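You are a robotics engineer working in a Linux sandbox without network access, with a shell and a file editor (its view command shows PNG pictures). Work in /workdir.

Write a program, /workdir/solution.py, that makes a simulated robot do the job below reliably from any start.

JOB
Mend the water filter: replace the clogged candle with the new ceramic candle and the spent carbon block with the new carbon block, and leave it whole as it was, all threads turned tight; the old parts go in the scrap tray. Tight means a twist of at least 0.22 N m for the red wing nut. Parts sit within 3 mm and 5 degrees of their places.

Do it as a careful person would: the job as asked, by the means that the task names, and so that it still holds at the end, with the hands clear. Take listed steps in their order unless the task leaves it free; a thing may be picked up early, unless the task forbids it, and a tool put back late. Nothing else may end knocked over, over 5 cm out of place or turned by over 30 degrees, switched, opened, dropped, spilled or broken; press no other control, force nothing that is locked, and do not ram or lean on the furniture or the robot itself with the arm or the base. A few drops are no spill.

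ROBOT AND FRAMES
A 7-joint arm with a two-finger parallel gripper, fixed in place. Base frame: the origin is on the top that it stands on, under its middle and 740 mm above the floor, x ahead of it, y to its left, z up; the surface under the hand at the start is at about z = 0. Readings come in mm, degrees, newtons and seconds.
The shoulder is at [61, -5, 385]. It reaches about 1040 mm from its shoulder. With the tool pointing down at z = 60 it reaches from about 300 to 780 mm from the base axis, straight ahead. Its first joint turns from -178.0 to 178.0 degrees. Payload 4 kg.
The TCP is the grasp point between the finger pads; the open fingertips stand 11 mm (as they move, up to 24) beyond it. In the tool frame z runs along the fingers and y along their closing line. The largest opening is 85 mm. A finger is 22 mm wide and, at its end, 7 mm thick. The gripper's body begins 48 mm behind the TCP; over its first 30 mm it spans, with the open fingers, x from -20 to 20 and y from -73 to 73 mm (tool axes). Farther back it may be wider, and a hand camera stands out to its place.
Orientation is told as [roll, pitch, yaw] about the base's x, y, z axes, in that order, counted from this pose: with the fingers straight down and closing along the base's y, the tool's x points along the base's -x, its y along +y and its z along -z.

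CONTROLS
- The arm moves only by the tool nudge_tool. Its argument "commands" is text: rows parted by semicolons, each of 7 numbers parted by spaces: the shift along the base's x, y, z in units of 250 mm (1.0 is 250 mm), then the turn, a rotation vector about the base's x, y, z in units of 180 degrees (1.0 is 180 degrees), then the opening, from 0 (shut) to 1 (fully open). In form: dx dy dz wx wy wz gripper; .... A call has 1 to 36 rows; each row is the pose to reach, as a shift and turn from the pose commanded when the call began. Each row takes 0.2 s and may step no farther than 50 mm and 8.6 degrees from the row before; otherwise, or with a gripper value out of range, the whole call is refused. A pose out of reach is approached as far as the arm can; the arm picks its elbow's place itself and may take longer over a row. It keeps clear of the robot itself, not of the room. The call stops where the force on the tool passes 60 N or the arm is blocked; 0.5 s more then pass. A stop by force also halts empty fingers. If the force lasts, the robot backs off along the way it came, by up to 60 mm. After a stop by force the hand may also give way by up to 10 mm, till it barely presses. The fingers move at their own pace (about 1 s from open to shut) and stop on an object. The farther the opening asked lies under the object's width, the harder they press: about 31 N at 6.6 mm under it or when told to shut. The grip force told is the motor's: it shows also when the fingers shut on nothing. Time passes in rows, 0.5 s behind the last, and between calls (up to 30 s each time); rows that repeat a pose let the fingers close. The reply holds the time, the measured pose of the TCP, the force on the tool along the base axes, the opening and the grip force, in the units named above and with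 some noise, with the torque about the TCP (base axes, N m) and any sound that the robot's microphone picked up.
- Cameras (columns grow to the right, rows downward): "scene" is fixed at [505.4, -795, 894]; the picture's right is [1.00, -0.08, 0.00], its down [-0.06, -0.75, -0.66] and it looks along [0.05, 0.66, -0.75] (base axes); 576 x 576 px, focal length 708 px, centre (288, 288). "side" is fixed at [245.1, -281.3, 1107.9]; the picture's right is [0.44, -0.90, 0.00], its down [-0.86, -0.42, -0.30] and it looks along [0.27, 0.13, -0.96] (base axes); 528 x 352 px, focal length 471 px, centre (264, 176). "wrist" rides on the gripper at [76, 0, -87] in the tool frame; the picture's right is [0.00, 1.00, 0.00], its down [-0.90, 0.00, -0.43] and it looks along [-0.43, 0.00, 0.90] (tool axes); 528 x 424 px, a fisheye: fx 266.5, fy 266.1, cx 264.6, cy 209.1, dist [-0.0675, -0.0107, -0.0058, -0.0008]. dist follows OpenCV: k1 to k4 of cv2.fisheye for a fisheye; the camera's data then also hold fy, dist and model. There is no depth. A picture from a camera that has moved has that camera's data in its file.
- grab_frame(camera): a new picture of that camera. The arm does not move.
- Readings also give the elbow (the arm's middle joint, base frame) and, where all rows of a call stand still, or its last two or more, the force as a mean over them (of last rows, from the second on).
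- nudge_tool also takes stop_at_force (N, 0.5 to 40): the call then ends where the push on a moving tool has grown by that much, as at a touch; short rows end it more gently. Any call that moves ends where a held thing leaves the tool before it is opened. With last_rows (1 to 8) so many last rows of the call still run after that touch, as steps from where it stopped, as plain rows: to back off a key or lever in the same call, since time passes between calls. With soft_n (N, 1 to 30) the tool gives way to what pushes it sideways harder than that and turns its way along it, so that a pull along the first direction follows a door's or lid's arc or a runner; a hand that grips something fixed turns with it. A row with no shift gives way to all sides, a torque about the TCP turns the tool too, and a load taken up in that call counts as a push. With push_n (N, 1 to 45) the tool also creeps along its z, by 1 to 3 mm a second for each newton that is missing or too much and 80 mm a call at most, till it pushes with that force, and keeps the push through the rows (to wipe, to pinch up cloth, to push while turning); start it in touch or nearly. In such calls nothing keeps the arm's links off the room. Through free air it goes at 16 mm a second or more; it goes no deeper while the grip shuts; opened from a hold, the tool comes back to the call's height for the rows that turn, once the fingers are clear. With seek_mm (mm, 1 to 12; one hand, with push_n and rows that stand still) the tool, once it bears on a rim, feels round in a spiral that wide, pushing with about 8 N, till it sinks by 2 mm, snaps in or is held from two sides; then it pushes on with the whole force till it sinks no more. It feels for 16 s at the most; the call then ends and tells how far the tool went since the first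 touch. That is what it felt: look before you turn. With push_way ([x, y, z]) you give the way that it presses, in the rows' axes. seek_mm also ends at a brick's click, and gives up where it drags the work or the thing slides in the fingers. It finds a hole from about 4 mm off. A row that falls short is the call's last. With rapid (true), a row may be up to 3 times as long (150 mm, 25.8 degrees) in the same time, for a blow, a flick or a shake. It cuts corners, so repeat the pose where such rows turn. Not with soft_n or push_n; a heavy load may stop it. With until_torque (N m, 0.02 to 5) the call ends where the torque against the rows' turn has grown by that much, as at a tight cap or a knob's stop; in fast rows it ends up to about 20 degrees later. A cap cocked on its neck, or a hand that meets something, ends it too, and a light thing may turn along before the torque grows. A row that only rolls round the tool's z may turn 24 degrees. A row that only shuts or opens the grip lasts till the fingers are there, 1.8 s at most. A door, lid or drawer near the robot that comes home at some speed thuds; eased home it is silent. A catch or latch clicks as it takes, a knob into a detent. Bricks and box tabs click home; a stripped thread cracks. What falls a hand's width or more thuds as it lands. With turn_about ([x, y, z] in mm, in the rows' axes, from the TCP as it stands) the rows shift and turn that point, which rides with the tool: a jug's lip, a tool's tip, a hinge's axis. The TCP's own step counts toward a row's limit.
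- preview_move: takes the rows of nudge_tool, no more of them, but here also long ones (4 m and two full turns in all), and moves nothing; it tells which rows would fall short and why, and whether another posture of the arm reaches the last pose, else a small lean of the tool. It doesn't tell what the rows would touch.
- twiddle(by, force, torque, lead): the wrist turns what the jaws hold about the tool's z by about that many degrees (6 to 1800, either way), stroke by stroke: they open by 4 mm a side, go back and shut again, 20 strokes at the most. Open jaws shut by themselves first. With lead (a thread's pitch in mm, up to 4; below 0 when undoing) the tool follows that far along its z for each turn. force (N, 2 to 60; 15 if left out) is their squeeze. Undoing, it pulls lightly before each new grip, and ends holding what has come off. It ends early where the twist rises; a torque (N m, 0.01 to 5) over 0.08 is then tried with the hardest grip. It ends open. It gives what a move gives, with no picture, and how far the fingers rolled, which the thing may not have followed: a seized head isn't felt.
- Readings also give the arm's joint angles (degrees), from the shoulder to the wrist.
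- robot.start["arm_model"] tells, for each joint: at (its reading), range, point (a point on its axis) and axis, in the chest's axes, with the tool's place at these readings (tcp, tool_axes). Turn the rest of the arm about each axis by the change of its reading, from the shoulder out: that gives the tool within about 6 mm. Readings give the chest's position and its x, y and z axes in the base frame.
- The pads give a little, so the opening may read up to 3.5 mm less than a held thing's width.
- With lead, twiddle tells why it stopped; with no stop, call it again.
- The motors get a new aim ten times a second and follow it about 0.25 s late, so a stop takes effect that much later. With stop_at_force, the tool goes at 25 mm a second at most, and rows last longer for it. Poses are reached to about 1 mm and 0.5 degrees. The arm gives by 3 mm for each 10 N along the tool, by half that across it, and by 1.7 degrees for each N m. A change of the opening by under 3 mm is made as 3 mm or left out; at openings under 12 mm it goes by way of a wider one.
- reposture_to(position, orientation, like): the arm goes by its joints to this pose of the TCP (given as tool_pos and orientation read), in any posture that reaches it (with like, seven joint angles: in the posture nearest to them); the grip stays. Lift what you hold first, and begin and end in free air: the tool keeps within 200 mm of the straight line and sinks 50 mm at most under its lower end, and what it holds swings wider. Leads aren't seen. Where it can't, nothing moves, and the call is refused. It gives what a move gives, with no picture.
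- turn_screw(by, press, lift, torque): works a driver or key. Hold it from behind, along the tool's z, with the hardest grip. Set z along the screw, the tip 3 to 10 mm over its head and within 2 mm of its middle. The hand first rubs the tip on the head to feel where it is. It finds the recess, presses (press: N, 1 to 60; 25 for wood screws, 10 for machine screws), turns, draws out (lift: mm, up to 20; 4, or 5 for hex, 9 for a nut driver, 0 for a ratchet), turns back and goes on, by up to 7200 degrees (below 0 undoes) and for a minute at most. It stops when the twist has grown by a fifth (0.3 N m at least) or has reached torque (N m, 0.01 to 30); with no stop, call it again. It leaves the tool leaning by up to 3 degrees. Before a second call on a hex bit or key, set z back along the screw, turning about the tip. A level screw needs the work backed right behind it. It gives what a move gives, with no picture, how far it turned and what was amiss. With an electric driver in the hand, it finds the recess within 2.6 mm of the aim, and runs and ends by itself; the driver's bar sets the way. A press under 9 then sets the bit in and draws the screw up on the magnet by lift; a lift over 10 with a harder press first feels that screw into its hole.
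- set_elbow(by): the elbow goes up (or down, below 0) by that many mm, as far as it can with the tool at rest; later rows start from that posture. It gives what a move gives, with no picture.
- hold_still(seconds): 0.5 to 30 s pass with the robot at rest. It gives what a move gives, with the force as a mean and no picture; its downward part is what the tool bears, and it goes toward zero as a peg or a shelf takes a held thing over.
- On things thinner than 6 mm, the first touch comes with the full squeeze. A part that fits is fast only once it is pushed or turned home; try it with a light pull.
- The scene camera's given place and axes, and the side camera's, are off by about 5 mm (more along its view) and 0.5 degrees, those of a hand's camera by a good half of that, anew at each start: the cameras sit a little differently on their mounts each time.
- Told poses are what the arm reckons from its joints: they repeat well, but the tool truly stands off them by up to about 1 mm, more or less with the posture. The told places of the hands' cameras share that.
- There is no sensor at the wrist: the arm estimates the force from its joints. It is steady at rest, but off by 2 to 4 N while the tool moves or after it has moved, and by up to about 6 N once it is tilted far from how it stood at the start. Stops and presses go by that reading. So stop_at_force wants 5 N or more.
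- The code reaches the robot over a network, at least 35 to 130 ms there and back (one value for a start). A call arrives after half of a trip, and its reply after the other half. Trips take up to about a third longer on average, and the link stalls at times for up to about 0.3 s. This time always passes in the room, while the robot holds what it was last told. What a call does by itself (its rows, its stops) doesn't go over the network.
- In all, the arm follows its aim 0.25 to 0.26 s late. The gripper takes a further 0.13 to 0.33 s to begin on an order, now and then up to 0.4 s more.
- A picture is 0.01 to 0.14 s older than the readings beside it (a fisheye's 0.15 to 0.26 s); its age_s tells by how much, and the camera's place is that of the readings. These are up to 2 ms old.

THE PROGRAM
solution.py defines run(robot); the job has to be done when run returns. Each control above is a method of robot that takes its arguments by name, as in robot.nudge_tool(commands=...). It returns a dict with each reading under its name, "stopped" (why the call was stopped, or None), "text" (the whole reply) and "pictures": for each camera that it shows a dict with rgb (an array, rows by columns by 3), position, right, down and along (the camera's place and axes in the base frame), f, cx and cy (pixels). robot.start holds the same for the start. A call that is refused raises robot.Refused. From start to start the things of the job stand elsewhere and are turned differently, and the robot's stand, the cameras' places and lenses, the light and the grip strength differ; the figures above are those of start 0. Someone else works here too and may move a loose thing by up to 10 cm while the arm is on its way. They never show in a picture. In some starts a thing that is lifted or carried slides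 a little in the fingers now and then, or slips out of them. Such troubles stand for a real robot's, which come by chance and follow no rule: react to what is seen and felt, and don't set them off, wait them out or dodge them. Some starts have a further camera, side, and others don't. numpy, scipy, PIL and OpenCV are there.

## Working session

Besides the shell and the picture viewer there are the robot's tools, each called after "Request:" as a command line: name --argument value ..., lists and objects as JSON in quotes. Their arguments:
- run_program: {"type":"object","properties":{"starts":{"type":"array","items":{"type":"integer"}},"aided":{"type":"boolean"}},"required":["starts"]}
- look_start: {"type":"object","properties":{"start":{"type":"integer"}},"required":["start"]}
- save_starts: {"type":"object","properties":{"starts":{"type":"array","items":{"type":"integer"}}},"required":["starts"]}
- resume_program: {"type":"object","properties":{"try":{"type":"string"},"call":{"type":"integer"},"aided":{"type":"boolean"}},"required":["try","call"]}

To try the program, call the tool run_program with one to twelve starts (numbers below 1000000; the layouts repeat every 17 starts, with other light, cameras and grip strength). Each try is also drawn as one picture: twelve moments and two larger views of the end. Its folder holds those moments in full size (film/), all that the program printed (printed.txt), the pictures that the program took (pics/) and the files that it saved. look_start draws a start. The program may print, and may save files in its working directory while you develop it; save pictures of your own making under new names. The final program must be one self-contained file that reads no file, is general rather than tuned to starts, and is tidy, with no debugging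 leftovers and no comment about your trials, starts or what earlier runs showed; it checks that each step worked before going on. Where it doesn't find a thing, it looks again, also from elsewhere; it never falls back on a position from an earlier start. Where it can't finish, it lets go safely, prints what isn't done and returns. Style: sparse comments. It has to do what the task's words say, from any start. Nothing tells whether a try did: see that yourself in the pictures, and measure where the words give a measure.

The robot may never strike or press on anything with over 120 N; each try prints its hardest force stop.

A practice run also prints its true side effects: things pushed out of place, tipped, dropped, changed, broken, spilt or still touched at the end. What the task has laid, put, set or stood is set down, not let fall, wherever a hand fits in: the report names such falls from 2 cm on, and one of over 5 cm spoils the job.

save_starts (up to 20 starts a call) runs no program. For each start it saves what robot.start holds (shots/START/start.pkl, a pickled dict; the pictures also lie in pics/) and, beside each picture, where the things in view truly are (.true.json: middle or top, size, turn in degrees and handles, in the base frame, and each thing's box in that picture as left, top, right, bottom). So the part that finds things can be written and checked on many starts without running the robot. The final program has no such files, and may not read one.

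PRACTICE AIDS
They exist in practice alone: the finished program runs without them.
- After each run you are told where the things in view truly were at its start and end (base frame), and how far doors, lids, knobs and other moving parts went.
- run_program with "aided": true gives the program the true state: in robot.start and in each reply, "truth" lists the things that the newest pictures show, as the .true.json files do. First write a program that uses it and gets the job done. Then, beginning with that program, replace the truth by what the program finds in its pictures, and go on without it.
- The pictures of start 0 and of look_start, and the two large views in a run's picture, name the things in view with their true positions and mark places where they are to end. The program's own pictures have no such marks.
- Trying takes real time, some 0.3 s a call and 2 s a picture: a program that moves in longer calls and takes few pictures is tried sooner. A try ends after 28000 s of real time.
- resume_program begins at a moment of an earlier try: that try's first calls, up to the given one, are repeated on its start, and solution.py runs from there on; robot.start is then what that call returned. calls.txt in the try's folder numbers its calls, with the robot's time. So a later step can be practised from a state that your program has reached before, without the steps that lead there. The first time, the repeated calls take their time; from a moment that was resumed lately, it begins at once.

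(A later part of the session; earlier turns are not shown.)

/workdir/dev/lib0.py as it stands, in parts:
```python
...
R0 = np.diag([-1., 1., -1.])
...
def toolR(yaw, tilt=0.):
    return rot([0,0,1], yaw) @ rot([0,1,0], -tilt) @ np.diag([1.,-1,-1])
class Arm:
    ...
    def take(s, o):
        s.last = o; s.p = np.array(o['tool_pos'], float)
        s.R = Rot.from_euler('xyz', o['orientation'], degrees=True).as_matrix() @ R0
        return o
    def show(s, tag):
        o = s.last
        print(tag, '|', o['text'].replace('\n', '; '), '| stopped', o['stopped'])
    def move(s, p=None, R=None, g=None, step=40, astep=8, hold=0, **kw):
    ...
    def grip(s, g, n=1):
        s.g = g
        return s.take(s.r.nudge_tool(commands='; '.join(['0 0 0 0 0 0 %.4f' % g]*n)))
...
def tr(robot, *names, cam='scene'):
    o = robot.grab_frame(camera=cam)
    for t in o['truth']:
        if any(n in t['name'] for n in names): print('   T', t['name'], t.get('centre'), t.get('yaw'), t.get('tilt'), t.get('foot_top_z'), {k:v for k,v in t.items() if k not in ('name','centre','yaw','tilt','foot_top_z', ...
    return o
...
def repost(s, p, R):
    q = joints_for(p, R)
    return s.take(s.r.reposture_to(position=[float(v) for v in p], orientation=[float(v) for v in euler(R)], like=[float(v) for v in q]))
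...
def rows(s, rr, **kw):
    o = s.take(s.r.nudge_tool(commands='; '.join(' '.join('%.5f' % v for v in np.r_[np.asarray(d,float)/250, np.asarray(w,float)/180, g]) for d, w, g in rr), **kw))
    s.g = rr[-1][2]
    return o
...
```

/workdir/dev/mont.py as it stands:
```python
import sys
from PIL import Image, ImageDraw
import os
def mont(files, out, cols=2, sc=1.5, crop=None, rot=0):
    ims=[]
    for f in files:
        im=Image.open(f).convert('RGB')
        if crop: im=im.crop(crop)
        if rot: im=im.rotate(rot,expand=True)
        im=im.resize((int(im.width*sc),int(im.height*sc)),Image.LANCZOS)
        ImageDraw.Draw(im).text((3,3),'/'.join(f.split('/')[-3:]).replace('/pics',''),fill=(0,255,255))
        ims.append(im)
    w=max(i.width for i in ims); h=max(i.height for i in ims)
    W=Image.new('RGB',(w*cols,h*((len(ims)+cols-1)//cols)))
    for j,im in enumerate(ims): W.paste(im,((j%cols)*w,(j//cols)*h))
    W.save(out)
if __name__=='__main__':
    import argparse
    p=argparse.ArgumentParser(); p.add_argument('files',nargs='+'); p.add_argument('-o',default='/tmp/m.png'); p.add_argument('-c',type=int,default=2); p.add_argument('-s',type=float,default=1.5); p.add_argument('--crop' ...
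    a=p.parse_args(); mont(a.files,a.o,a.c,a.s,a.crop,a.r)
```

```bash
cd /workdir && head -42 runs/008_start0/printed.txt | cut -c1-150; sed -n 108,150p runs/008_start0/calls.txt | tr '\n' ';'; cd runs/008_start0/pics; ls | tr '\n' ' ' | tail -c 700
```

```text
bell grip | 201.0 [572.6,-50.2,139.9] [0.3,0.2,-56.0] [0.4,1.3,-1.0] [-0.07,0.07,0.01] 58.7 29.9 j=[-40, 68, -69, 90, 66, 70, 82] mean force: [0.43, 1
   T filter bell [572.0, -50.0, 98.0] -57.0 0 [30.0, 165.0] {}
   T filter bell [569.0, -278.0, 68.0] -56.0 0 [0.0, 135.0] {}
bell up | 203.1 [571.6,-51.3,274.3] [0.2,0.3,-56.0] [0.3,0.1,-2.1] [0.28,-0.02,-0.1] 58.7 30.2 j=[-41, 58, -77, 82, 56, 83, 88] 
   T filter base [614.0, -102.0, 94.0] -56.0 0 [0.0, 187.0] {}
   T filter bell [571.0, -51.0, 232.0] -57.0 0 [165.0, 300.0] {}
   T filter bell [569.0, -278.0, 68.0] -56.0 0 [0.0, 135.0] {}
bell down | 208.1 [717.5,2.3,110.1] [0.0,0.1,-56.1] [-1.3,0.6,2.6] [0.06,-0.36,0.11] 58.7 30.3 j=[-19, 79, -66, 52, 66, 79, 96] stopped in row 7: the 
   T filter bell [717.0, 2.0, 68.0] -57.0 0 [0.0, 135.0] {}
   T filter bell [569.0, -278.0, 68.0] -56.0 0 [0.0, 135.0] {}
   T clogged candle [572.0, -51.0, 85.0] -56.0 0 [30.0, 140.0] {}
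   T spent carbon block [636.0, -145.0, 84.0] -56.0 0 [30.0, 137.0] {}
old grip | 216.0 [572.8,-50.3,125.2] [0.0,0.1,-56.0] [0.3,0.9,1.2] [0.05,-0.01,0.18] 40.0 29.7 j=[-39, 69, -68, 90, 68, 69, 81] mean force: [0.34, 0.7
   T clogged candle [572.0, -50.0, 85.0] -56.0 1 [30.0, 140.0] {}
   T spent carbon block [636.0, -145.0, 84.0] -56.0 0 [30.0, 137.0] {}
  up | 217.3 [573.3,-50.7,126.7] [0.0,0.1,-56.0] [1.2,0.0,-0.6] [0.17,0.16,0.12] 40.0 30.2 j=[-39, 69, -68, 90, 68, 70, 81] mean force: [1.14, 0.06, -
  up | 218.5 [573.1,-50.7,128.5] [0.0,0.1,-56.0] [0.1,0.9,-2.3] [0.15,0.09,0.05] 40.0 29.8 j=[-39, 69, -68, 90, 67, 70, 81] mean force: [0.11, 0.95, -
  up | 219.7 [572.7,-50.4,131.0] [0.0,0.1,-56.0] [-0.1,0.5,-1.3] [-0.04,-0.09,0.02] 40.0 30.6 j=[-39, 69, -68, 90, 67, 70, 82] mean force: [-0.01, 0.4
  up | 220.8 [573.1,-50.4,132.7] [0.0,0.1,-56.0] [-0.1,1.8,-2.7] [-0.28,-0.17,-0.02] 40.0 29.8 j=[-39, 68, -68, 90, 67, 70, 82] mean force: [-0.16, 1.
  up | 222.0 [572.8,-50.2,134.7] [0.0,0.1,-56.0] [-0.5,1.5,-1.9] [-0.07,-0.13,-0.05] 40.0 30.3 j=[-39, 68, -68, 90, 67, 70, 82] mean force: [-0.54, 1.
  up | 223.2 [572.4,-50.3,137.4] [0.0,0.0,-56.0] [1.9,2.8,-0.6] [-0.23,0.28,-0.02] 40.0 30.4 j=[-39, 68, -68, 90, 66, 70, 82] mean force: [1.43, 2.4, 
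  up | 224.4 [572.7,-50.1,138.9] [0.0,0.1,-56.0] [-1.0,1.9,-2.7] [0.03,-0.08,-0.22] 40.0 30.1 j=[-39, 68, -69, 90, 66, 70, 82] mean force: [-0.91, 1.8
  up | 225.6 [573.3,-50.1,141.5] [0.0,0.0,-56.0] [0.3,0.9,-1.4] [0.02,0.06,-0.11] 40.0 30.3 j=[-39, 68, -69, 90, 66, 71, 82] mean force: [0.07, 1.05, 
  up | 226.8 [573.4,-50.3,143.1] [0.0,0.0,-56.0] [0.0,1.2,-1.7] [-0.14,-0.15,-0.07] 40.0 30.5 j=[-39, 68, -69, 90, 66, 71, 82] mean force: [0.01, 1.02
  up | 227.9 [573.1,-50.3,145.1] [0.0,0.0,-56.0] [-0.1,0.2,-2.0] [-0.08,0.02,-0.16] 40.0 30.0 j=[-39, 67, -69, 90, 66, 71, 82] mean force: [-0.09, 0.1
  up | 229.1 [573.0,-50.3,146.6] [0.0,0.1,-56.0] [0.3,1.7,-1.4] [-0.18,0.01,-0.26] 40.0 30.1 j=[-39, 67, -69, 90, 66, 71, 82] mean force: [0.35, 1.73,
  up | 230.3 [573.0,-50.4,149.5] [0.0,0.1,-56.0] [1.3,0.9,-2.4] [-0.04,0.2,-0.2] 40.0 29.9 j=[-39, 67, -69, 90, 65, 71, 82] mean force: [1.12, 0.97, -
   T filter base [614.0, -102.0, 94.0] -56.0 0 [0.0, 187.0] {}
   T clogged candle [572.0, -50.0, 109.0] -56.0 1 [54.0, 165.0] {}
   T spent carbon block [636.0, -145.0, 84.0] -56.0 0 [30.0, 137.0] {}
up | 232.6 [572.0,-50.4,289.8] [0.0,0.0,-56.0] [0.4,2.5,-1.1] [-0.07,0.03,0.0] 40.0 30.3 j=[-40, 56, -78, 81, 55, 85, 89] 
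   T filter base [614.0, -102.0, 94.0] -56.0 0 [0.0, 187.0] {}
   T clogged candle [572.0, -50.0, 250.0] -56.0 1 [194.0, 305.0] {}
   T spent carbon block [636.0, -145.0, 84.0] -56.0 0 [30.0, 137.0] {}
down | 237.1 [437.9,-29.0,100.3] [0.0,0.0,-56.0] [0.3,1.2,0.8] [-0.07,0.12,-0.03] 40.0 29.7 j=[-44, 64, -65, 118, 76, 57, 60] stopped in row 3: the fo
   T clogged candle [437.0, -28.0, 55.0] -56.0 0 [0.0, 110.0] {}
   T spent carbon block [636.0, -145.0, 84.0] -56.0 0 [30.0, 137.0] {}
old grip | 245.9 [547.2,-94.8,236.2] [0.1,0.0,42.0] [0.7,1.7,1.5] [-0.19,0.1,-0.08] 0.0 24.7 j=[-43, 89, -117, 89, 89, 117, 175] mean force: [0.67, 1.
   T clogged candle [437.0, -28.0, 55.0] -56.0 0 [0.0, 110.0] {}
   T spent carbon block [636.0, -145.0, 84.0] -56.0 0 [30.0, 137.0] {}
  up | 247.2 [547.3,-94.7,238.6] [0.1,0.0,42.0] [0.9,0.6,-1.8] [-0.05,0.19,-0.05] 0.0 24.6 j=[-43, 89, -117, 89, 89, 117, 175] mean force: [0.77, 0.87
  up | 248.3 [547.2,-94.8,240.4] [0.1,0.0,42.0] [0.8,0.4,-1.6] [-0.04,0.09,-0.08] 0.0 24.8 j=[-43, 89, -118, 89, 89, 118, 175] mean force: [0.69, 0.33
108 192.5 s nudge_tool;109 197.8 s nudge_tool;110 199.1 s nudge_tool;111 201.0 s nudge_tool;112 201.1 s grab_frame;113 203.1 s nudge_tool;114 203.2 s grab_frame;115 204.7 s nudge_tool;116 206.1 s nudge_tool;117 208.1 s nudge_tool;118 209.7 s nudge_tool;119 211.1 s nudge_tool;120 211.2 s grab_frame;121 212.7 s nudge_tool;122 212.8 s grab_frame;123 214.2 s nudge_tool;124 216.0 s nudge_tool;125 216.1 s grab_frame;126 217.3 s nudge_tool;127 218.5 s nudge_tool;128 219.7 s nudge_tool;129 220.8 s nudge_tool;130 222.0 s nudge_tool;131 223.2 s nudge_tool;132 224.4 s nudge_tool;133 225.6 s nudge_tool;134 226.8 s nudge_tool;135 227.9 s nudge_tool;136 229.1 s nudge_tool;137 230.3 s nudge_tool;138 230.4 s grab_frame;139 232.6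 s nudge_tool;140 232.7 s grab_frame;141 234.0 s nudge_tool;142 235.8 s nudge_tool;143 237.1 s nudge_tool;144 238.4 s nudge_tool;145 239.8 s nudge_tool;146 243.4 s nudge_tool;147 243.5 s grab_frame;148 244.3 s nudge_tool;149 245.9 s nudge_tool;150 246.0 s grab_frame;142_wrist.json 142_wrist.png 144_wrist.json 144_wrist.png 151_wrist.json 151_wrist.png 153_wrist.json 153_wrist.png 156_wrist.json 156_wrist.png 170_wrist.json 170_wrist.png 173_wrist.json 173_wrist.png 180_wrist.json 180_wrist.png 184_wrist.json 184_wrist.png 198_wrist.json 198_wrist.png 200_wrist.json 200_wrist.png 325_wrist.json 325_wrist.png 327_wrist.json 327_wrist.png 
```

```bash
cd /workdir && cat > dev/e6.py <<'E'
def run(robot):
    t0=time.time()
    a = Arm(robot); a.g = 65/85
    c = np.array([604., -98, 0]); u = np.array([np.cos(np.radians(-56)), np.sin(np.radians(-56)), 0]); v = np.array([-u[1], u[0], 0])
    Z = np.array([0,0,1.])
    a.show('start')
    a.take(robot.set_elbow(by=300)); a.show('elbow')
    p = c + u*57; pp = c + v*150 + u*80
    a.repost(p + Z*240, toolR(-56)); a.show('rep')
    a.move(p + Z*122); a.grip(0); a.show('old grip')
    for i in range(3):
        a.rows([([0,0,2],[0,0,0],0)]*3); a.show('  up')
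    a.move(p + Z*170, step=20); a.show('up'); tr(robot, 'spent', 'base', cam='wrist')
    for off in (0, 1.5, 3, 5):
        a.move(p + Z*160 + v*off); a.move(p + v*off + Z*115, step=3, stop_at_force=7); a.show('ins %g' % off); tr(robot, 'spent', 'base', cam='wrist')
        a.move(a.p + Z*40)
    a.move(p + Z*160 + v*3.5); a.move(p + v*3.5 + Z*115, step=3, stop_at_force=7); a.show('ins')
    a.rows([([0,0,0],[0,0,0],0)]*3, push_n=10, seek_mm=6); a.show('seek'); tr(robot, 'spent', 'base', cam='wrist')
    a.move(a.p + Z*140)
    a.move(pp + Z*260); a.move(pp + Z*110);  a.move(pp + Z*85, step=3, stop_at_force=7); a.show('down'); a.grip(65/85); a.move(pp + Z*240)
    a.move(c + Z*240 + v*20); tr(robot, 'base', cam='wrist')
    a.move(c + u*57 + Z*150); tr(robot, 'base', cam='wrist')
    a.move(c + u*57 + Z*240)
    a.move(c + Z*240 - v*90, toolR(-146, -10), g=1); a.show('x'); a.move(c + Z*120 - v*90, toolR(-146, -20)); tr(robot, 'base', cam='wrist')
    a.move(c + Z*240 - v*70)
    print(time.time()-t0)
E
cat dev/lib0.py dev/e6.py > solution.py
python3 - <<'E'
import sys,pickle,glob; sys.path.insert(0,'/workdir/dev')
from lib0 import *
from PIL import Image
ims=[]
for i in range(0,12):
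    s=pickle.load(open(f'/workdir/shots/{i}/start.pkl','rb'))
    R=Rot.from_euler('xyz', s['orientation'], degrees=True).as_matrix() @ R0
    w=s['pictures']['wrist']
    print(i,(R.T@(w['position']-s['tool_pos'])).round(1), (R.T@w['along']).round(3), (R.T@w['right']).round(3))
    ims.append(w['rgb'])
W=np.vstack([np.hstack([im[::-1,::-1] for im in ims[k:k+4]]) for k in (0,4,8)])
Image.fromarray(W).resize((1900,1144),Image.LANCZOS).save('/tmp/a.png')
E
```

```text
0 [ 77.2   0.7 -86.6] [-0.43   0.001  0.903] [0.003 1.    0.   ]
1 [ 77.    0.3 -86.6] [-0.43  -0.001  0.903] [0.    1.    0.001]
2 [ 77.2   0.7 -86.8] [-0.43  -0.001  0.903] [0.001 1.    0.001]
3 [ 77.    0.7 -86.8] [-0.43  -0.001  0.903] [-0.002  1.     0.   ]
4 [ 76.8   0.5 -87.1] [-0.429 -0.001  0.903] [-0.     1.     0.001]
5 [ 76.7   0.8 -86.6] [-0.43   0.     0.903] [ 0.  1. -0.]
6 [ 77.1   0.4 -86.7] [-0.43   0.     0.903] [0.001 1.    0.   ]
7 [ 77.    0.3 -86.7] [-0.43   0.     0.903] [-0.001  1.    -0.001]
8 [ 77.3   0.3 -86.9] [-0.43   0.002  0.903] [ 0.001  1.    -0.001]
9 [ 77.2   0.8 -86.8] [-0.43  -0.001  0.903] [-0.001  1.     0.   ]
10 [ 76.9   0.7 -86.4] [-0.429  0.001  0.903] [0.003 1.    0.   ]
11 [ 77.    0.6 -86.7] [-0.43  -0.001  0.903] [-0.001  1.     0.001]
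```

Request:
resume_program --try "008_start0" --call 145 --aided true

```text
start 0: the program ran to its end; ended at 325 s after 44 calls; force stops 0; side effects: none; picture: runs/009_start0/film.png
truly, at the start (base frame, mm): filter base middle [614.0, -102.0, 94.0], turned -56.0 degrees; new ceramic candle middle [274.0, -116.0, 55.0], turned 129.0 degrees; filter bell middle [572.0, -51.0, 98.0], turned -56.0 degrees; new carbon block middle [454.0, 81.0, 54.0], turned 12.0 degrees; filter bell middle [636.0, -145.0, 98.0], turned -56.0 degrees; clamp bar middle [604.0, -98.0, 163.0], turned -56.0 degrees; red wing nut middle [604.0, -98.0, 178.0], turned -56.0 degrees; clogged candle middle [572.0, -51.0, 85.0], turned -56.0 degrees; spent carbon block middle [636.0, -145.0, 84.0], turned -56.0 degrees; twin scrap top [757.0, -375.0, 4.0], turned -45.0 degrees; leaflet middle [535.0, 298.0, 133.0], turned -48.0 degrees
truly, at the end (base frame, mm): filter base middle [613.0, -102.0, 94.0], turned -56.0 degrees; new ceramic candle middle [274.0, -116.0, 55.0], turned 129.0 degrees; filter bell middle [718.0, 1.0, 68.0], turned -56.0 degrees; new carbon block middle [454.0, 81.0, 54.0], turned 12.0 degrees; filter bell middle [569.0, -278.0, 68.0], turned -56.0 degrees; clamp bar middle [430.0, -215.0, 6.0], turned -56.0 degrees; red wing nut middle [496.0, -170.0, 9.0], turned 126.0 degrees; clogged candle middle [437.0, -30.0, 55.0], turned -56.0 degrees; spent carbon block middle [778.0, -89.0, 54.0], turned -57.0 degrees; twin scrap top [757.0, -375.0, 4.0], turned -45.0 degrees; scrap tray middle [757.0, -375.0, 18.0], turned -45.0 degrees
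.0 0 [30.0, 137.0] {}
ins 1.5 | 270.7 [636.4,-145.0,122.2] [0.3,-0.1,124.0] [-0.8,0.2,0.8] [0.03,0.36,0.11] 40.0 30.1 j=[-13, 56, 2, 72, -2, 53, -40] stopped in row 15: the force on the tool changed by as much as was asked; the commanded pose now lies on the row's line, as far along as the tool got STOP
   T filter base [614.0, -102.0, 94.0] -56.0 0 [0.0, 187.0] {}
   T spent carbon block [636.0, -145.0, 84.0] -56.0 0 [30.0, 137.0] {}
ins 3 | 276.1 [636.7,-144.8,121.9] [0.6,0.1,123.9] [-3.3,-0.4,3.1] [-0.07,0.3,0.18] 40.0 29.7 j=[-13, 56, 3, 72, -2, 53, -41] stopped in row 16: the force on the tool changed by as much as was asked; the commanded pose now lies on the row's line, as far along as the tool got STOP
   T filter base [614.0, -102.0, 94.0] -56.0 0 [0.0, 187.0] {}
   T spent carbon block [636.0, -145.0, 84.0] -56.0 1 [30.0, 137.0] {}
ins 5 | 280.2 [639.8,-142.7,141.9] [0.2,0.2,123.9] [0.6,1.6,1.6] [-0.2,-0.03,0.15] 40.0 29.6 j=[-12, 54, 3, 71, -3, 55, -41] stopped in row 9: the force on the tool changed by as much as was asked; the commanded pose now lies on the row's line, as far along as the tool got STOP
   T filter base [614.0, -102.0, 94.0] -56.0 0 [0.0, 187.0] {}
   T spent carbon block [640.0, -143.0, 104.0] -56.0 0 [50.0, 157.0] {}
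ins | 286.2 [636.9,-144.3,122.1] [0.7,0.1,123.8] [-1.9,-1.8,3.2] [0.18,0.19,-0.03] 40.0 29.8 j=[-12, 56, 3, 72, -3, 53, -40] stopped in row 15: the force on the tool changed by as much as was asked; the commanded pose now lies on the row's line, as far along as the tool got STOP
seek | 303.2 [632.8,-139.8,122.9] [0.3,0.5,123.1] [0.4,-3.0,5.6] [-0.16,0.3,0.02] 40.0 30.4 j=[-11, 54, 4, 74, -4, 51, -41] mean force: [-0.13, -1.87, 7.5]; the tool went since the first touch: [-4.1, 4.8, 0.9]
   T filter base [614.0, -102.0, 94.0] -56.0 0 [0.0, 187.0] {}
   T spent carbon block [634.0, -141.0, 85.0] -57.0 5 [30.0, 140.0] {}
down | 311.0 [773.4,-81.1,93.6] [0.0,0.1,122.9] [-0.5,0.4,1.0] [0.21,0.11,0.05] 40.0 30.1 j=[-5, 78, 6, 25, -6, 77, -49] stopped in row 9: the force on the tool changed by as much as was asked; the commanded pose now lies on the row's line, as far along as the tool got STOP
   T filter base [613.0, -102.0, 94.0] -56.0 0 [0.0, 187.0] {}
   T filter base [613.0, -102.0, 94.0] -56.0 0 [0.0, 187.0] {}
x | 322.2 [529.6,-147.5,239.5] [0.0,-10.2,34.1] [-1.0,0.4,0.6] [0.14,-0.17,0.07] 85.1 0.1 j=[-7, 32, 24, 99, -28, 49, -100] 
   T filter base [613.0, -102.0, 94.0] -56.0 0 [0.0, 187.0] {}
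94.47163152694702
```

View /tmp/a.png

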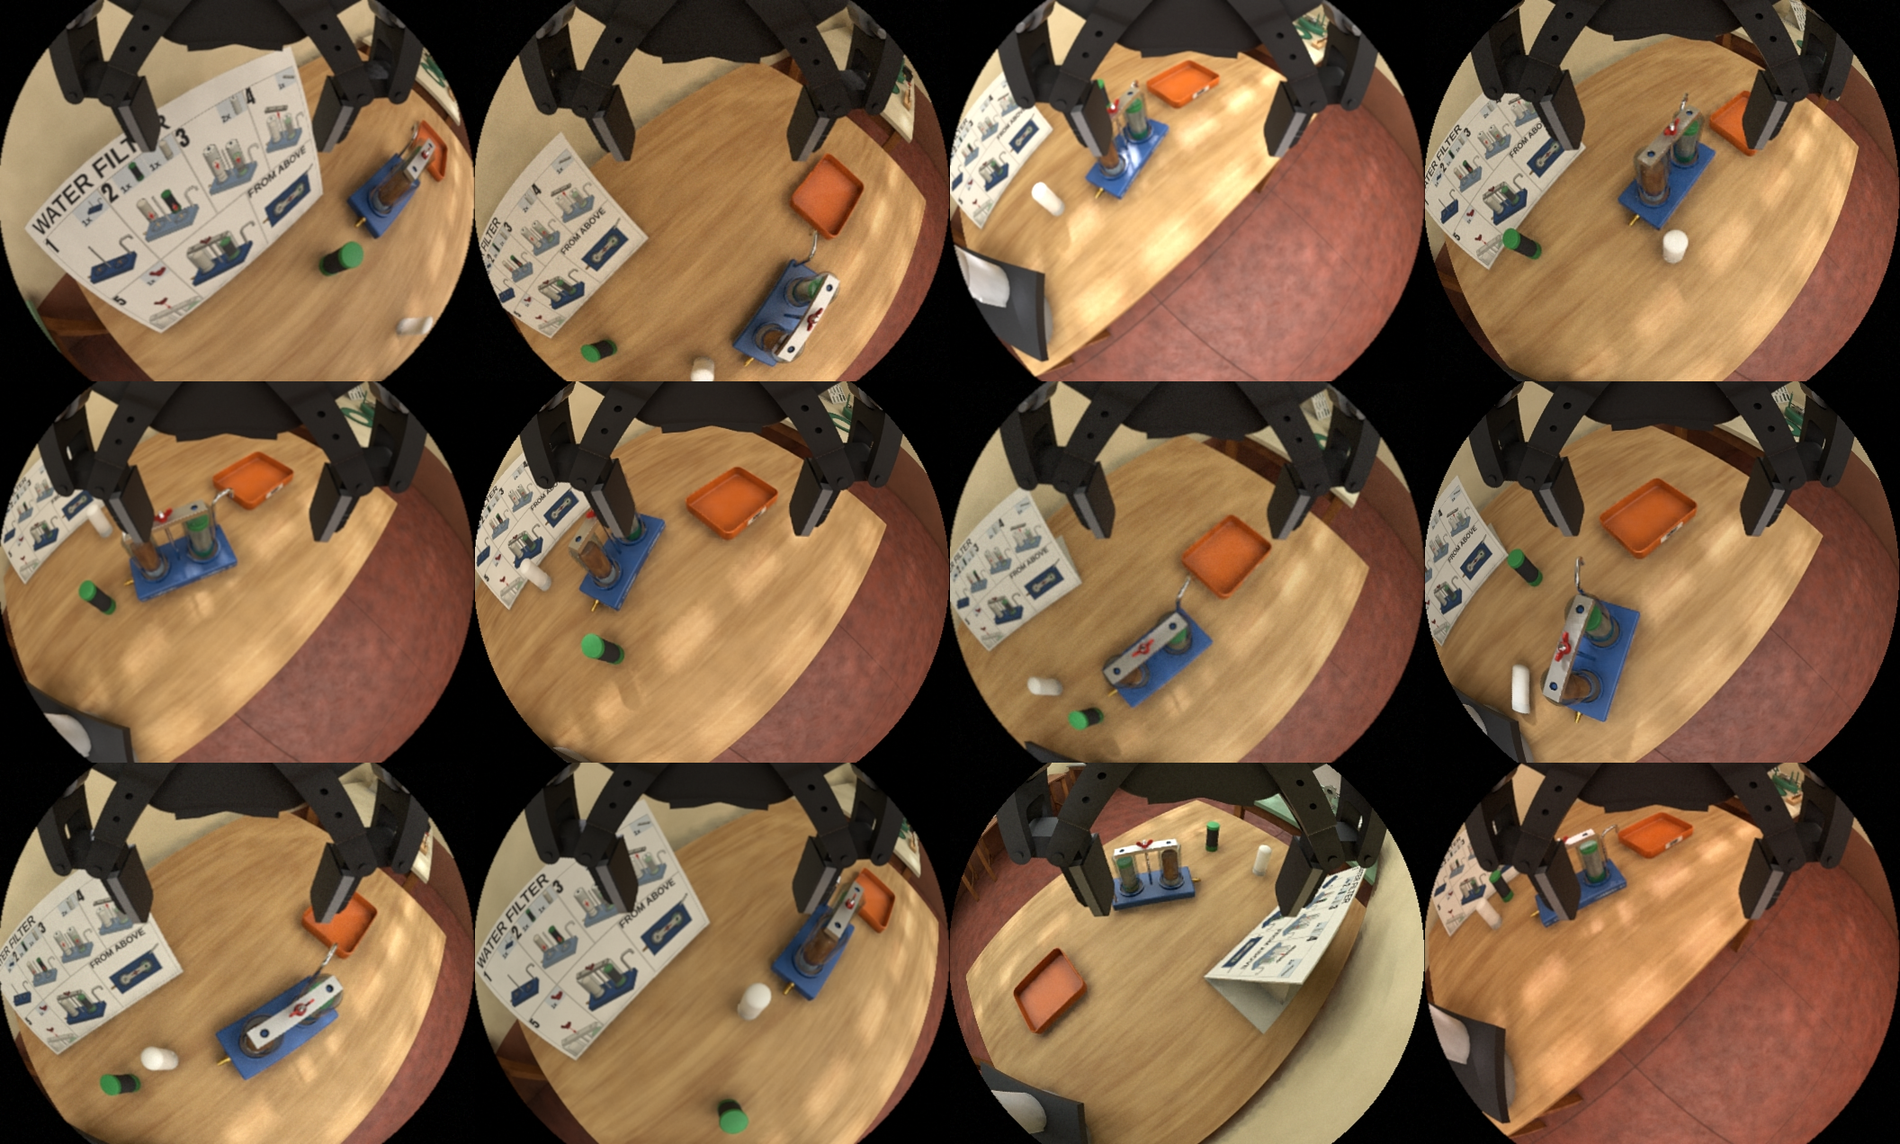

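```bash
cd /workdir && head -9 runs/009_start0/printed.txt | cut -c1-150; cd runs/009_start0/pics; python3 /workdir/dev/mont.py $(ls *_wrist.png | tail -4) -r 180 -s 1.6 -o /tmp/a.png; tail -5 ../calls.txt
```

```text
start | 241.0 [436.8,-30.1,241.7] [0.1,0.0,-55.9] [0.4,0.5,-0.2] [-0.03,0.06,0.09] 65.1 0.1 j=[-52, 50, -81, 112, 54, 69, 74] 
elbow | 243.9 [436.8,-30.3,241.2] [0.1,0.0,-56.0] [0.7,0.1,0.5] [-0.02,0.02,-0.07] 65.1 0.0 j=[-20, 24, -20, 113, 11, 45, 118] out of reach, approache
rep | 252.6 [636.1,-145.5,240.0] [0.1,0.0,124.0] [0.8,-0.4,0.1] [0.15,0.09,-0.11] 65.1 0.0 j=[-14, 47, 1, 67, -1, 67, -41] 
old grip | 255.7 [635.8,-145.2,122.0] [0.1,0.0,124.0] [-0.3,1.5,0.1] [-0.19,-0.12,0.08] 40.0 30.3 j=[-14, 55, 2, 73, -1, 52, -41] mean force: [-0.11, 
  up | 256.9 [635.7,-145.4,123.7] [0.1,0.0,124.0] [-0.8,0.9,-1.9] [-0.07,-0.2,-0.01] 40.0 30.4 j=[-14, 55, 2, 73, -2, 52, -41] mean force: [-0.62, 0.9
  up | 258.1 [635.4,-145.2,126.5] [0.1,0.0,124.0] [2.0,1.1,-1.7] [-0.08,0.17,-0.11] 40.0 30.6 j=[-14, 55, 2, 73, -2, 53, -41] mean force: [1.83, 1.33,
  up | 259.2 [635.5,-145.4,128.0] [0.1,0.0,124.0] [0.7,0.7,-1.6] [0.02,-0.05,-0.02] 40.0 30.1 j=[-14, 55, 2, 73, -2, 53, -41] mean force: [0.74, 0.87,
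up | 260.6 [636.4,-145.2,170.9] [0.1,0.0,124.0] [0.2,0.7,-1.8] [-0.04,0.08,-0.16] 40.0 29.8 j=[-13, 51, 2, 71, -2, 58, -41] 
   T filter base [614.0, -102.0, 94.0] -56.0 0 [0.0, 187.0] {}
185 319.3 s nudge_tool
186 322.2 s nudge_tool
187 323.6 s nudge_tool
188 323.7 s grab_frame
189 325.1 s nudge_tool
```

View /tmp/a.png

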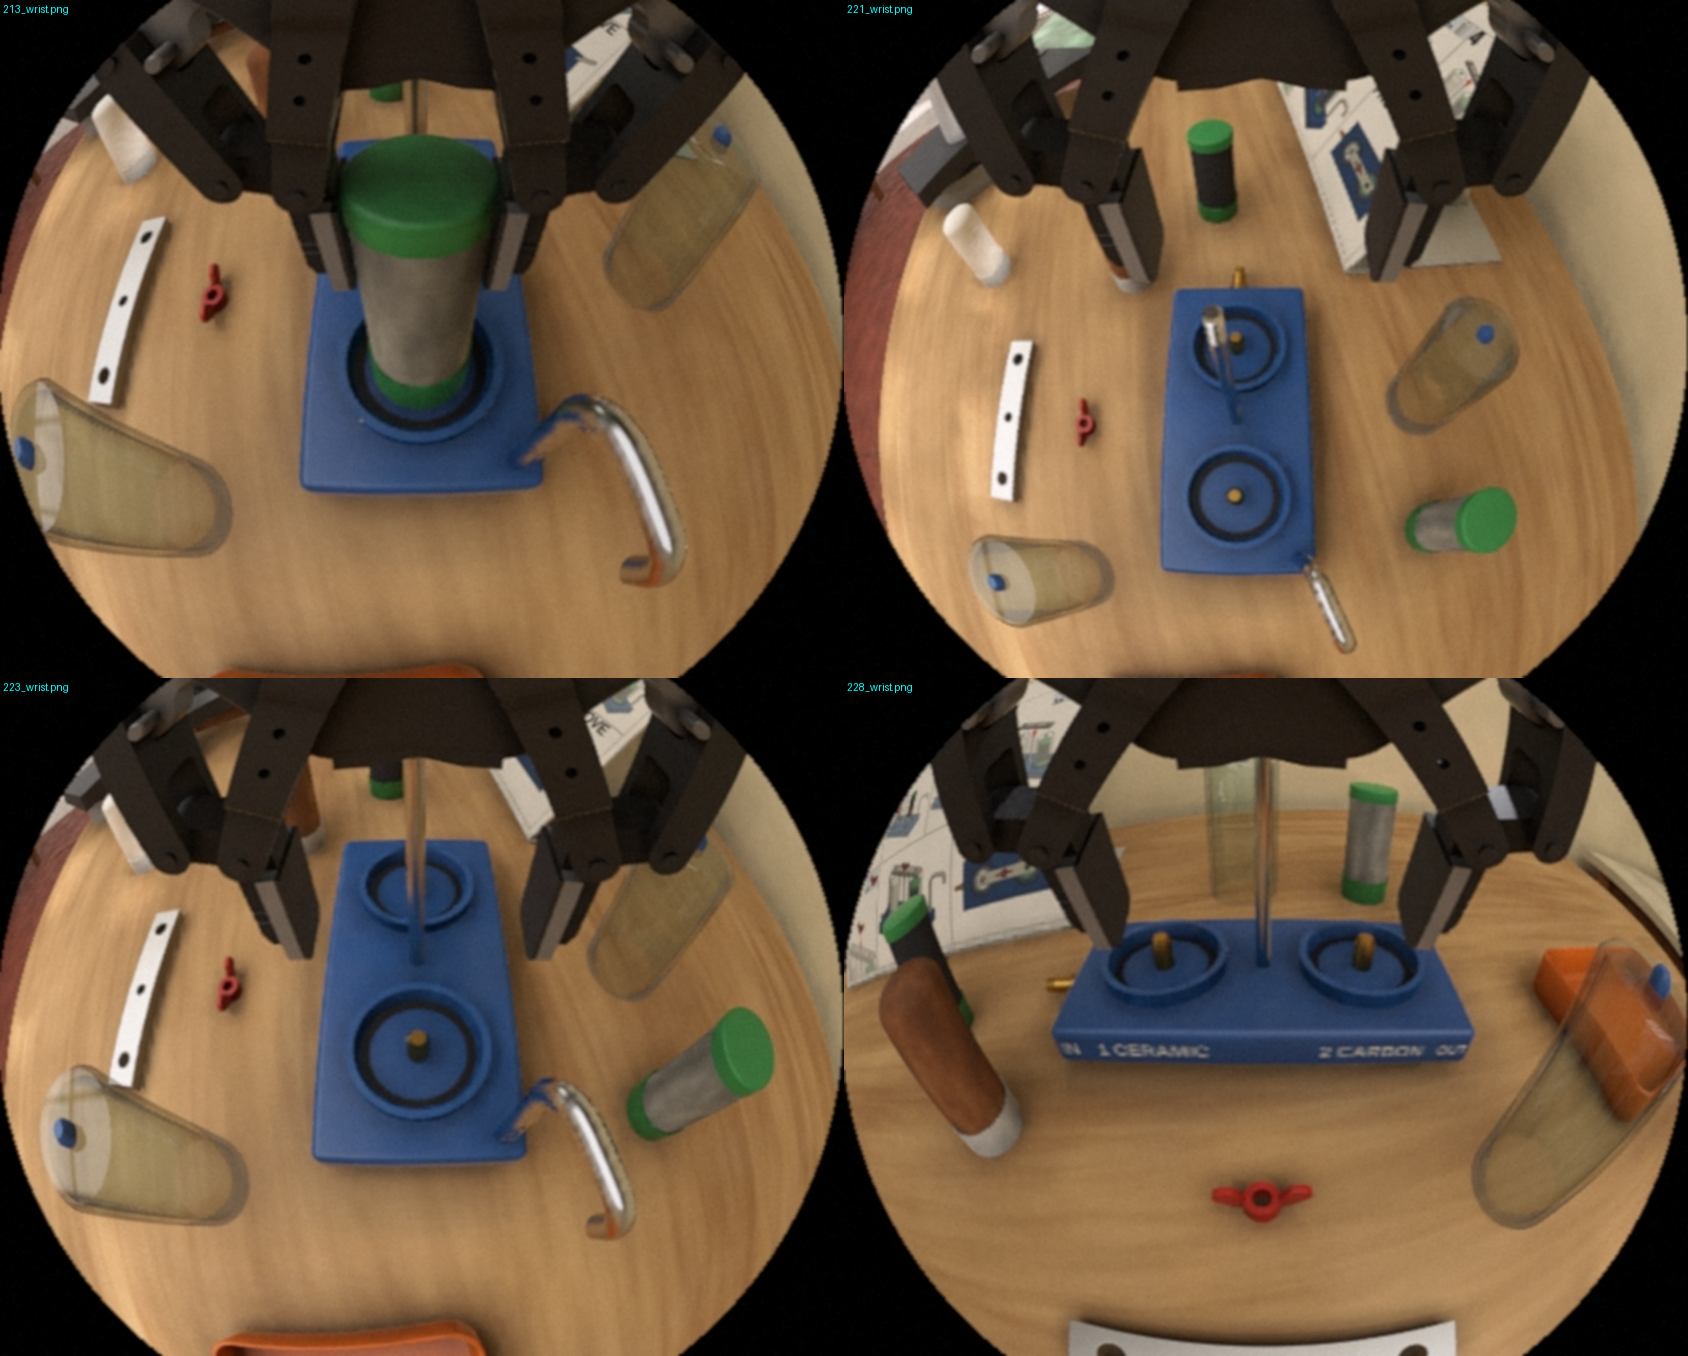

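```bash
cd /workdir && cat > dev/e7.py <<'E'
def run(robot):
    t0=time.time()
    a = Arm(robot); a.g = 1
    c = np.array([603.7, -98, 0]); u = np.array([np.cos(np.radians(-56)), np.sin(np.radians(-56)), 0]); v = np.array([-u[1], u[0], 0])
    Z = np.array([0,0,1.])
    a.repost([500,-100,280], toolR(-56))
    for src, s, z in (([437.,-30,0], -1, 0), ([454.,81,0], 1, 0)):
        src = np.array(src); p = c + u*57*s
        a.move(src + Z*240, g=70/85); a.move(src + Z*160); tr(robot, 'new', cam='wrist'); a.move(src + Z*92); a.grip(0); a.show('grip'); tr(robot, 'new', cam='wrist')
        a.move(src + Z*300); a.move(p + Z*300); a.move(p + Z*155); tr(robot, 'new', cam='wrist'); a.move(p + Z*115, step=3, stop_at_force=7); a.show('ins'); a.grip(70/85); a.move(p + Z*240)
    for src, s, z in (([569.,-278,0], 1, 0), ([718.,1,0], -1, 0)):
        src = np.array(src); p = c + u*57*s
        a.move(src + Z*240, g=1); a.move(src + Z*180); tr(robot, 'bell', cam='wrist'); a.move(src + Z*110); a.grip(0); a.show('grip'); tr(robot, 'bell', cam='wrist')
        a.move(src + Z*300); a.move(p + Z*300); tr(robot, 'bell', cam='wrist'); a.move(p + Z*165)
        for off in ((5, 3.5, 2) if s == 1 else (0,)):
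            a.move(p + Z*160 + v*off); a.move(p + Z*133 + v*off, step=3, stop_at_force=7); a.show('ins %g' % off); tr(robot, 'bell', 'base', cam='wrist')
        a.grip(1); a.move(p + Z*240)
    src = np.array([430.,-215,0])
    a.move(src + Z*240, g=50/85); a.move(src + Z*80); tr(robot, 'bar', cam='wrist'); a.move(src + Z*25.5); a.grip(0); a.show('grip')
    a.move(src + Z*240); a.move(c + Z*240); tr(robot, 'bar', cam='wrist')
    for off, yaw in ((3,0), (2,0), (1,2), (0,4), (0,0)):
        a.move(c + Z*220 + u*off, toolR(-56+yaw)); a.move(c + Z*175 + u*off, step=3, stop_at_force=7); a.show('bar %g %g' % (off, yaw)); tr(robot, 'bar', 'base', cam='wrist')
    a.grip(50/85); a.move(c + Z*240)
    src = np.array([496.,-170,0])
    a.repost(src + Z*240, toolR(34)); a.move(src + Z*70, g=60/85); tr(robot, 'nut', cam='wrist'); a.move(src + Z*25); a.grip(0); a.show('grip')
    a.move(src + Z*240); a.move(c + Z*240); tr(robot, 'nut', cam='wrist')
    for off in (3, 2, 1, 0):
        a.move(c + Z*218 + v*off); a.move(c + Z*190 + v*off, step=3, stop_at_force=6); a.show('nut %g' % off); tr(robot, 'nut', 'base', cam='wrist')
    print(time.time()-t0)
E
cat dev/lib0.py dev/e7.py > solution.py
```

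```text
(no output)
```

Request:
resume_program --try "009_start0" --call 189 --aided true

```text
start 0: the program ran to its end; ended at 464 s after 108 calls; force stops 0; side effects: twin base is still touched; picture: runs/010_start0/film.png
truly, at the start (base frame, mm): filter base middle [614.0, -102.0, 94.0], turned -56.0 degrees; new ceramic candle middle [274.0, -116.0, 55.0], turned 129.0 degrees; filter bell middle [572.0, -51.0, 98.0], turned -56.0 degrees; new carbon block middle [454.0, 81.0, 54.0], turned 12.0 degrees; filter bell middle [636.0, -145.0, 98.0], turned -56.0 degrees; clamp bar middle [604.0, -98.0, 163.0], turned -56.0 degrees; red wing nut middle [604.0, -98.0, 178.0], turned -56.0 degrees; clogged candle middle [572.0, -51.0, 85.0], turned -56.0 degrees; spent carbon block middle [636.0, -145.0, 84.0], turned -56.0 degrees; twin scrap top [757.0, -375.0, 4.0], turned -45.0 degrees; leaflet middle [535.0, 298.0, 133.0], turned -48.0 degrees
truly, at the end (base frame, mm): filter base middle [614.0, -102.0, 94.0], turned -56.0 degrees; new ceramic candle middle [274.0, -116.0, 55.0], turned 129.0 degrees; filter bell middle [803.0, 14.0, 30.0], turned -81.0 degrees; new carbon block middle [636.0, -146.0, 84.0], turned 13.0 degrees; filter bell middle [636.0, -145.0, 98.0], turned -56.0 degrees; clamp bar middle [603.0, -98.0, 159.0], turned -56.0 degrees; red wing nut middle [521.0, -260.0, 9.0], turned 137.0 degrees; clogged candle middle [571.0, -51.0, 85.0], turned -56.0 degrees; spent carbon block middle [777.0, -87.0, 54.0], turned -57.0 degrees; twin scrap top [757.0, -375.0, 4.0], turned -45.0 degrees; scrap tray middle [757.0, -375.0, 18.0], turned -45.0 degrees; leaflet middle [535.0, 298.0, 133.0], turned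 -48.0 degrees
on the row's line, as far along as the tool got STOP
   T filter base [613.0, -102.0, 94.0] -56.0 0 [0.0, 187.0] {}
   T clamp bar [604.0, -98.0, 169.0] -52.0 5 [156.0, 182.0] {}
bar 0 0 | 435.8 [603.5,-98.6,189.8] [-0.2,-0.4,124.2] [1.2,2.1,-0.2] [-0.31,0.26,0.07] 26.0 30.9 j=[-7, 45, 7, 81, -7, 55, -40] stopped in row 14: the force on the tool changed by as much as was asked; the commanded pose now lies on the row's line, as far along as the tool got STOP
   T filter base [613.0, -102.0, 94.0] -56.0 0 [0.0, 187.0] {}
   T clamp bar [603.0, -98.0, 171.0] -56.0 4 [159.0, 182.0] {}
   T red wing nut [515.0, -238.0, 9.0] 135.0 0 [0.0, 18.0] {}
grip | 448.3 [496.8,-170.1,25.1] [0.1,0.0,-146.1] [0.0,1.8,1.6] [-0.18,-0.13,0.14] 0.0 24.4 j=[-22, 55, -1, 102, 2, 23, 53] mean force: [-0.01, 1.81, 1.62]
   T red wing nut [521.0, -260.0, 9.0] 137.0 0 [0.0, 18.0] {}
nut 3 | 455.4 [606.5,-95.9,210.9] [0.1,0.0,-146.1] [-0.5,0.9,2.1] [-0.12,-0.05,0.22] 0.0 25.3 j=[-11, 44, -1, 79, 1, 57, 43] stopped in row 5: the force on the tool changed by as much as was asked; the commanded pose now lies on the row's line, as far along as the tool got STOP
   T filter base [613.0, -102.0, 94.0] -56.0 0 [0.0, 187.0] {}
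   T red wing nut [521.0, -260.0, 9.0] 137.0 0 [0.0, 18.0] {}
nut 2 | 458.6 [605.7,-96.5,211.1] [0.1,0.0,-146.1] [-0.2,1.0,1.3] [0.04,-0.12,0.13] 0.0 25.2 j=[-11, 44, -1, 79, 1, 57, 43] stopped in row 5: the force on the tool changed by as much as was asked; the commanded pose now lies on the row's line, as far along as the tool got STOP
   T filter base [614.0, -102.0, 94.0] -56.0 0 [0.0, 187.0] {}
   T red wing nut [521.0, -260.0, 9.0] 137.0 0 [0.0, 18.0] {}
nut 1 | 461.1 [604.6,-97.4,211.0] [0.1,0.0,-146.1] [0.2,0.1,-1.0] [0.21,0.09,0.04] 0.0 24.9 j=[-11, 43, -1, 80, 1, 57, 44] stopped in row 5: the force on the tool changed by as much as was asked; the commanded pose now lies on the row's line, as far along as the tool got STOP
   T filter base [614.0, -102.0, 94.0] -56.0 0 [0.0, 187.0] {}
   T red wing nut [521.0, -260.0, 9.0] 137.0 0 [0.0, 18.0] {}
nut 0 | 463.5 [604.1,-97.3,210.9] [0.1,0.0,-146.1] [-2.3,0.5,1.9] [-0.01,-0.41,0.18] 0.0 25.4 j=[-11, 43, -1, 80, 1, 57, 43] stopped in row 4: the force on the tool changed by as much as was asked; the commanded pose now lies on the row's line, as far along as the tool got STOP
   T filter base [614.0, -102.0, 94.0] -56.0 0 [0.0, 187.0] {}
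   T red wing nut [521.0, -260.0, 9.0] 137.0 0 [0.0, 18.0] {}
185.87446856498718
```

```bash
cd /workdir && d=$(ls -d runs/* | tail -1); echo $d; grep -v "T new\|T filter base \[613.0, -102.0, 94.0\] -56" $d/printed.txt | cut -c1-140; tail -3 $d/calls.txt
```

```text
runs/010_start0
grip | 334.3 [437.9,-30.3,93.0] [-0.2,0.1,124.1] [0.9,-0.6,0.0] [0.09,-0.01,0.02] 40.0 30.2 j=[-4, 41, 1, 120, -1, 18, -50] mean force: [0.8
ins | 344.1 [572.4,-50.6,123.0] [-0.2,0.1,124.1] [-0.3,1.4,1.3] [-0.1,-0.04,0.13] 40.0 30.6 j=[-5, 47, 1, 92, -1, 41, -49] stopped in row 14
grip | 354.6 [453.6,81.6,91.8] [-0.2,0.0,124.0] [0.2,0.3,0.9] [0.05,-0.02,0.13] 40.7 30.1 j=[12, 43, 1, 116, -2, 21, -66] mean force: [0.27,
ins | 364.5 [635.2,-145.0,121.7] [-0.2,0.0,124.1] [-0.1,0.3,1.2] [0.2,-0.02,0.13] 40.7 30.7 j=[-13, 55, 3, 73, -3, 52, -39] stopped in row 1
   T filter bell [718.0, 1.0, 68.0] -56.0 0 [0.0, 135.0] {}
   T filter bell [569.0, -278.0, 68.0] -56.0 0 [0.0, 135.0] {}
grip | 372.6 [568.1,-278.3,108.7] [-0.2,0.1,124.1] [0.1,0.6,1.4] [0.04,-0.05,0.09] 58.3 29.9 j=[-27, 55, 4, 77, -4, 48, -24] mean force: [-0
   T filter bell [718.0, 1.0, 68.0] -56.0 0 [0.0, 135.0] {}
   T filter bell [568.0, -278.0, 68.0] -56.0 0 [0.0, 135.0] {}
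   T filter bell [718.0, 1.0, 68.0] -56.0 0 [0.0, 135.0] {}
   T filter bell [636.0, -145.0, 259.0] -56.0 0 [191.0, 326.0] {}
ins 5 | 380.0 [640.0,-142.7,147.8] [-0.2,0.1,124.1] [-0.5,1.1,2.1] [-0.08,-0.07,-0.01] 58.3 30.9 j=[-12, 53, 4, 71, -4, 55, -39] stopped in 
   T filter bell [718.0, 1.0, 68.0] -56.0 0 [0.0, 135.0] {}
   T filter bell [640.0, -143.0, 106.0] -56.0 0 [39.0, 174.0] {}
ins 3.5 | 383.1 [638.7,-143.7,147.6] [-0.2,0.1,124.1] [-0.1,1.9,0.9] [-0.01,-0.01,0.25] 58.3 30.5 j=[-12, 53, 4, 72, -4, 55, -39] stopped in
   T filter bell [718.0, 1.0, 68.0] -56.0 0 [0.0, 135.0] {}
   T filter bell [639.0, -144.0, 106.0] -56.0 0 [39.0, 174.0] {}
ins 2 | 386.6 [636.4,-144.7,138.9] [0.2,-0.1,124.1] [-2.0,-0.3,1.1] [0.13,-0.03,0.01] 58.3 30.5 j=[-12, 54, 4, 72, -4, 54, -39] stopped in r
   T filter bell [718.0, 1.0, 68.0] -56.0 0 [0.0, 135.0] {}
   T filter bell [636.0, -145.0, 98.0] -56.0 0 [30.0, 165.0] {}
   T filter bell [718.0, 1.0, 68.0] -56.0 0 [0.0, 135.0] {}
   T filter bell [636.0, -145.0, 98.0] -55.0 0 [30.0, 165.0] {}
grip | 394.9 [717.7,0.4,109.2] [0.0,0.1,124.1] [0.5,0.4,0.3] [-0.1,-0.01,0.01] 58.3 29.9 j=[2, 64, 6, 54, -6, 62, -53] mean force: [0.44, 0.
   T filter bell [718.0, 1.0, 68.0] -56.0 0 [0.0, 135.0] {}
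   T filter bell [636.0, -145.0, 98.0] -55.0 0 [30.0, 165.0] {}
   T filter bell [803.0, 14.0, 30.0] -81.0 90 [-9.0, 69.0] {}
   T filter bell [636.0, -145.0, 98.0] -55.0 0 [30.0, 165.0] {}
ins 0 | 402.5 [572.8,-50.6,163.7] [-0.1,0.0,124.1] [0.1,1.4,1.2] [-0.09,-0.04,-0.01] 0.0 22.7 j=[-2, 43, 6, 91, -6, 46, -46] stopped in row 
   T filter bell [803.0, 14.0, 30.0] -81.0 90 [-9.0, 69.0] {}
   T filter bell [636.0, -145.0, 98.0] -55.0 0 [30.0, 165.0] {}
   T clamp bar [430.0, -215.0, 6.0] -56.0 0 [0.0, 12.0] {}
grip | 413.1 [429.9,-215.4,25.4] [0.0,0.0,124.1] [0.2,0.1,-0.4] [0.21,0.16,-0.03] 26.0 31.3 j=[-28, 53, 4, 110, -10, 17, -17] mean force: [0
   T clamp bar [604.0, -97.0, 221.0] -56.0 0 [215.0, 227.0] {}
bar 3 0 | 420.8 [605.9,-100.5,212.6] [-0.1,0.1,124.1] [-0.9,1.8,2.6] [-0.11,0.05,0.13] 26.0 30.7 j=[-7, 43, 7, 79, -6, 58, -41] stopped in r
   T clamp bar [606.0, -101.0, 193.0] -56.0 0 [187.0, 199.0] {}
bar 2 0 | 423.3 [605.4,-99.9,212.5] [-0.2,0.1,124.1] [-1.8,0.9,0.9] [0.02,-0.07,0.04] 26.0 30.8 j=[-6, 43, 7, 80, -6, 58, -41] stopped in ro
   T clamp bar [605.0, -100.0, 193.0] -56.0 0 [187.0, 199.0] {}
bar 1 2 | 427.3 [604.2,-98.6,189.6] [0.3,-0.2,125.6] [-1.8,-0.3,0.3] [-0.05,-0.2,0.15] 26.0 30.6 j=[-7, 45, 7, 80, -6, 55, -40] stopped in r
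   T clamp bar [604.0, -99.0, 170.0] -54.0 0 [164.0, 177.0] {}
bar 0 4 | 431.6 [604.0,-97.7,188.1] [-0.1,0.4,128.1] [-0.7,-1.0,-0.7] [0.15,-0.18,-0.05] 26.0 30.9 j=[-7, 45, 6, 81, -5, 54, -38] stopped in
   T clamp bar [604.0, -98.0, 169.0] -52.0 5 [156.0, 182.0] {}
bar 0 0 | 435.8 [603.5,-98.6,189.8] [-0.2,-0.4,124.2] [1.2,2.1,-0.2] [-0.31,0.26,0.07] 26.0 30.9 j=[-7, 45, 7, 81, -7, 55, -40] stopped in r
   T clamp bar [603.0, -98.0, 171.0] -56.0 4 [159.0, 182.0] {}
   T red wing nut [515.0, -238.0, 9.0] 135.0 0 [0.0, 18.0] {}
grip | 448.3 [496.8,-170.1,25.1] [0.1,0.0,-146.1] [0.0,1.8,1.6] [-0.18,-0.13,0.14] 0.0 24.4 j=[-22, 55, -1, 102, 2, 23, 53] mean force: [-0.
   T red wing nut [521.0, -260.0, 9.0] 137.0 0 [0.0, 18.0] {}
nut 3 | 455.4 [606.5,-95.9,210.9] [0.1,0.0,-146.1] [-0.5,0.9,2.1] [-0.12,-0.05,0.22] 0.0 25.3 j=[-11, 44, -1, 79, 1, 57, 43] stopped in row 
   T red wing nut [521.0, -260.0, 9.0] 137.0 0 [0.0, 18.0] {}
nut 2 | 458.6 [605.7,-96.5,211.1] [0.1,0.0,-146.1] [-0.2,1.0,1.3] [0.04,-0.12,0.13] 0.0 25.2 j=[-11, 44, -1, 79, 1, 57, 43] stopped in row 5
   T filter base [614.0, -102.0, 94.0] -56.0 0 [0.0, 187.0] {}
   T red wing nut [521.0, -260.0, 9.0] 137.0 0 [0.0, 18.0] {}
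nut 1 | 461.1 [604.6,-97.4,211.0] [0.1,0.0,-146.1] [0.2,0.1,-1.0] [0.21,0.09,0.04] 0.0 24.9 j=[-11, 43, -1, 80, 1, 57, 44] stopped in row 5:
   T filter base [614.0, -102.0, 94.0] -56.0 0 [0.0, 187.0] {}
   T red wing nut [521.0, -260.0, 9.0] 137.0 0 [0.0, 18.0] {}
nut 0 | 463.5 [604.1,-97.3,210.9] [0.1,0.0,-146.1] [-2.3,0.5,1.9] [-0.01,-0.41,0.18] 0.0 25.4 j=[-11, 43, -1, 80, 1, 57, 43] stopped in row 
   T filter base [614.0, -102.0, 94.0] -56.0 0 [0.0, 187.0] {}
   T red wing nut [521.0, -260.0, 9.0] 137.0 0 [0.0, 18.0] {}
185.87446856498718
295 462.0 s nudge_tool
296 463.5 s nudge_tool
297 463.6 s grab_frame
```

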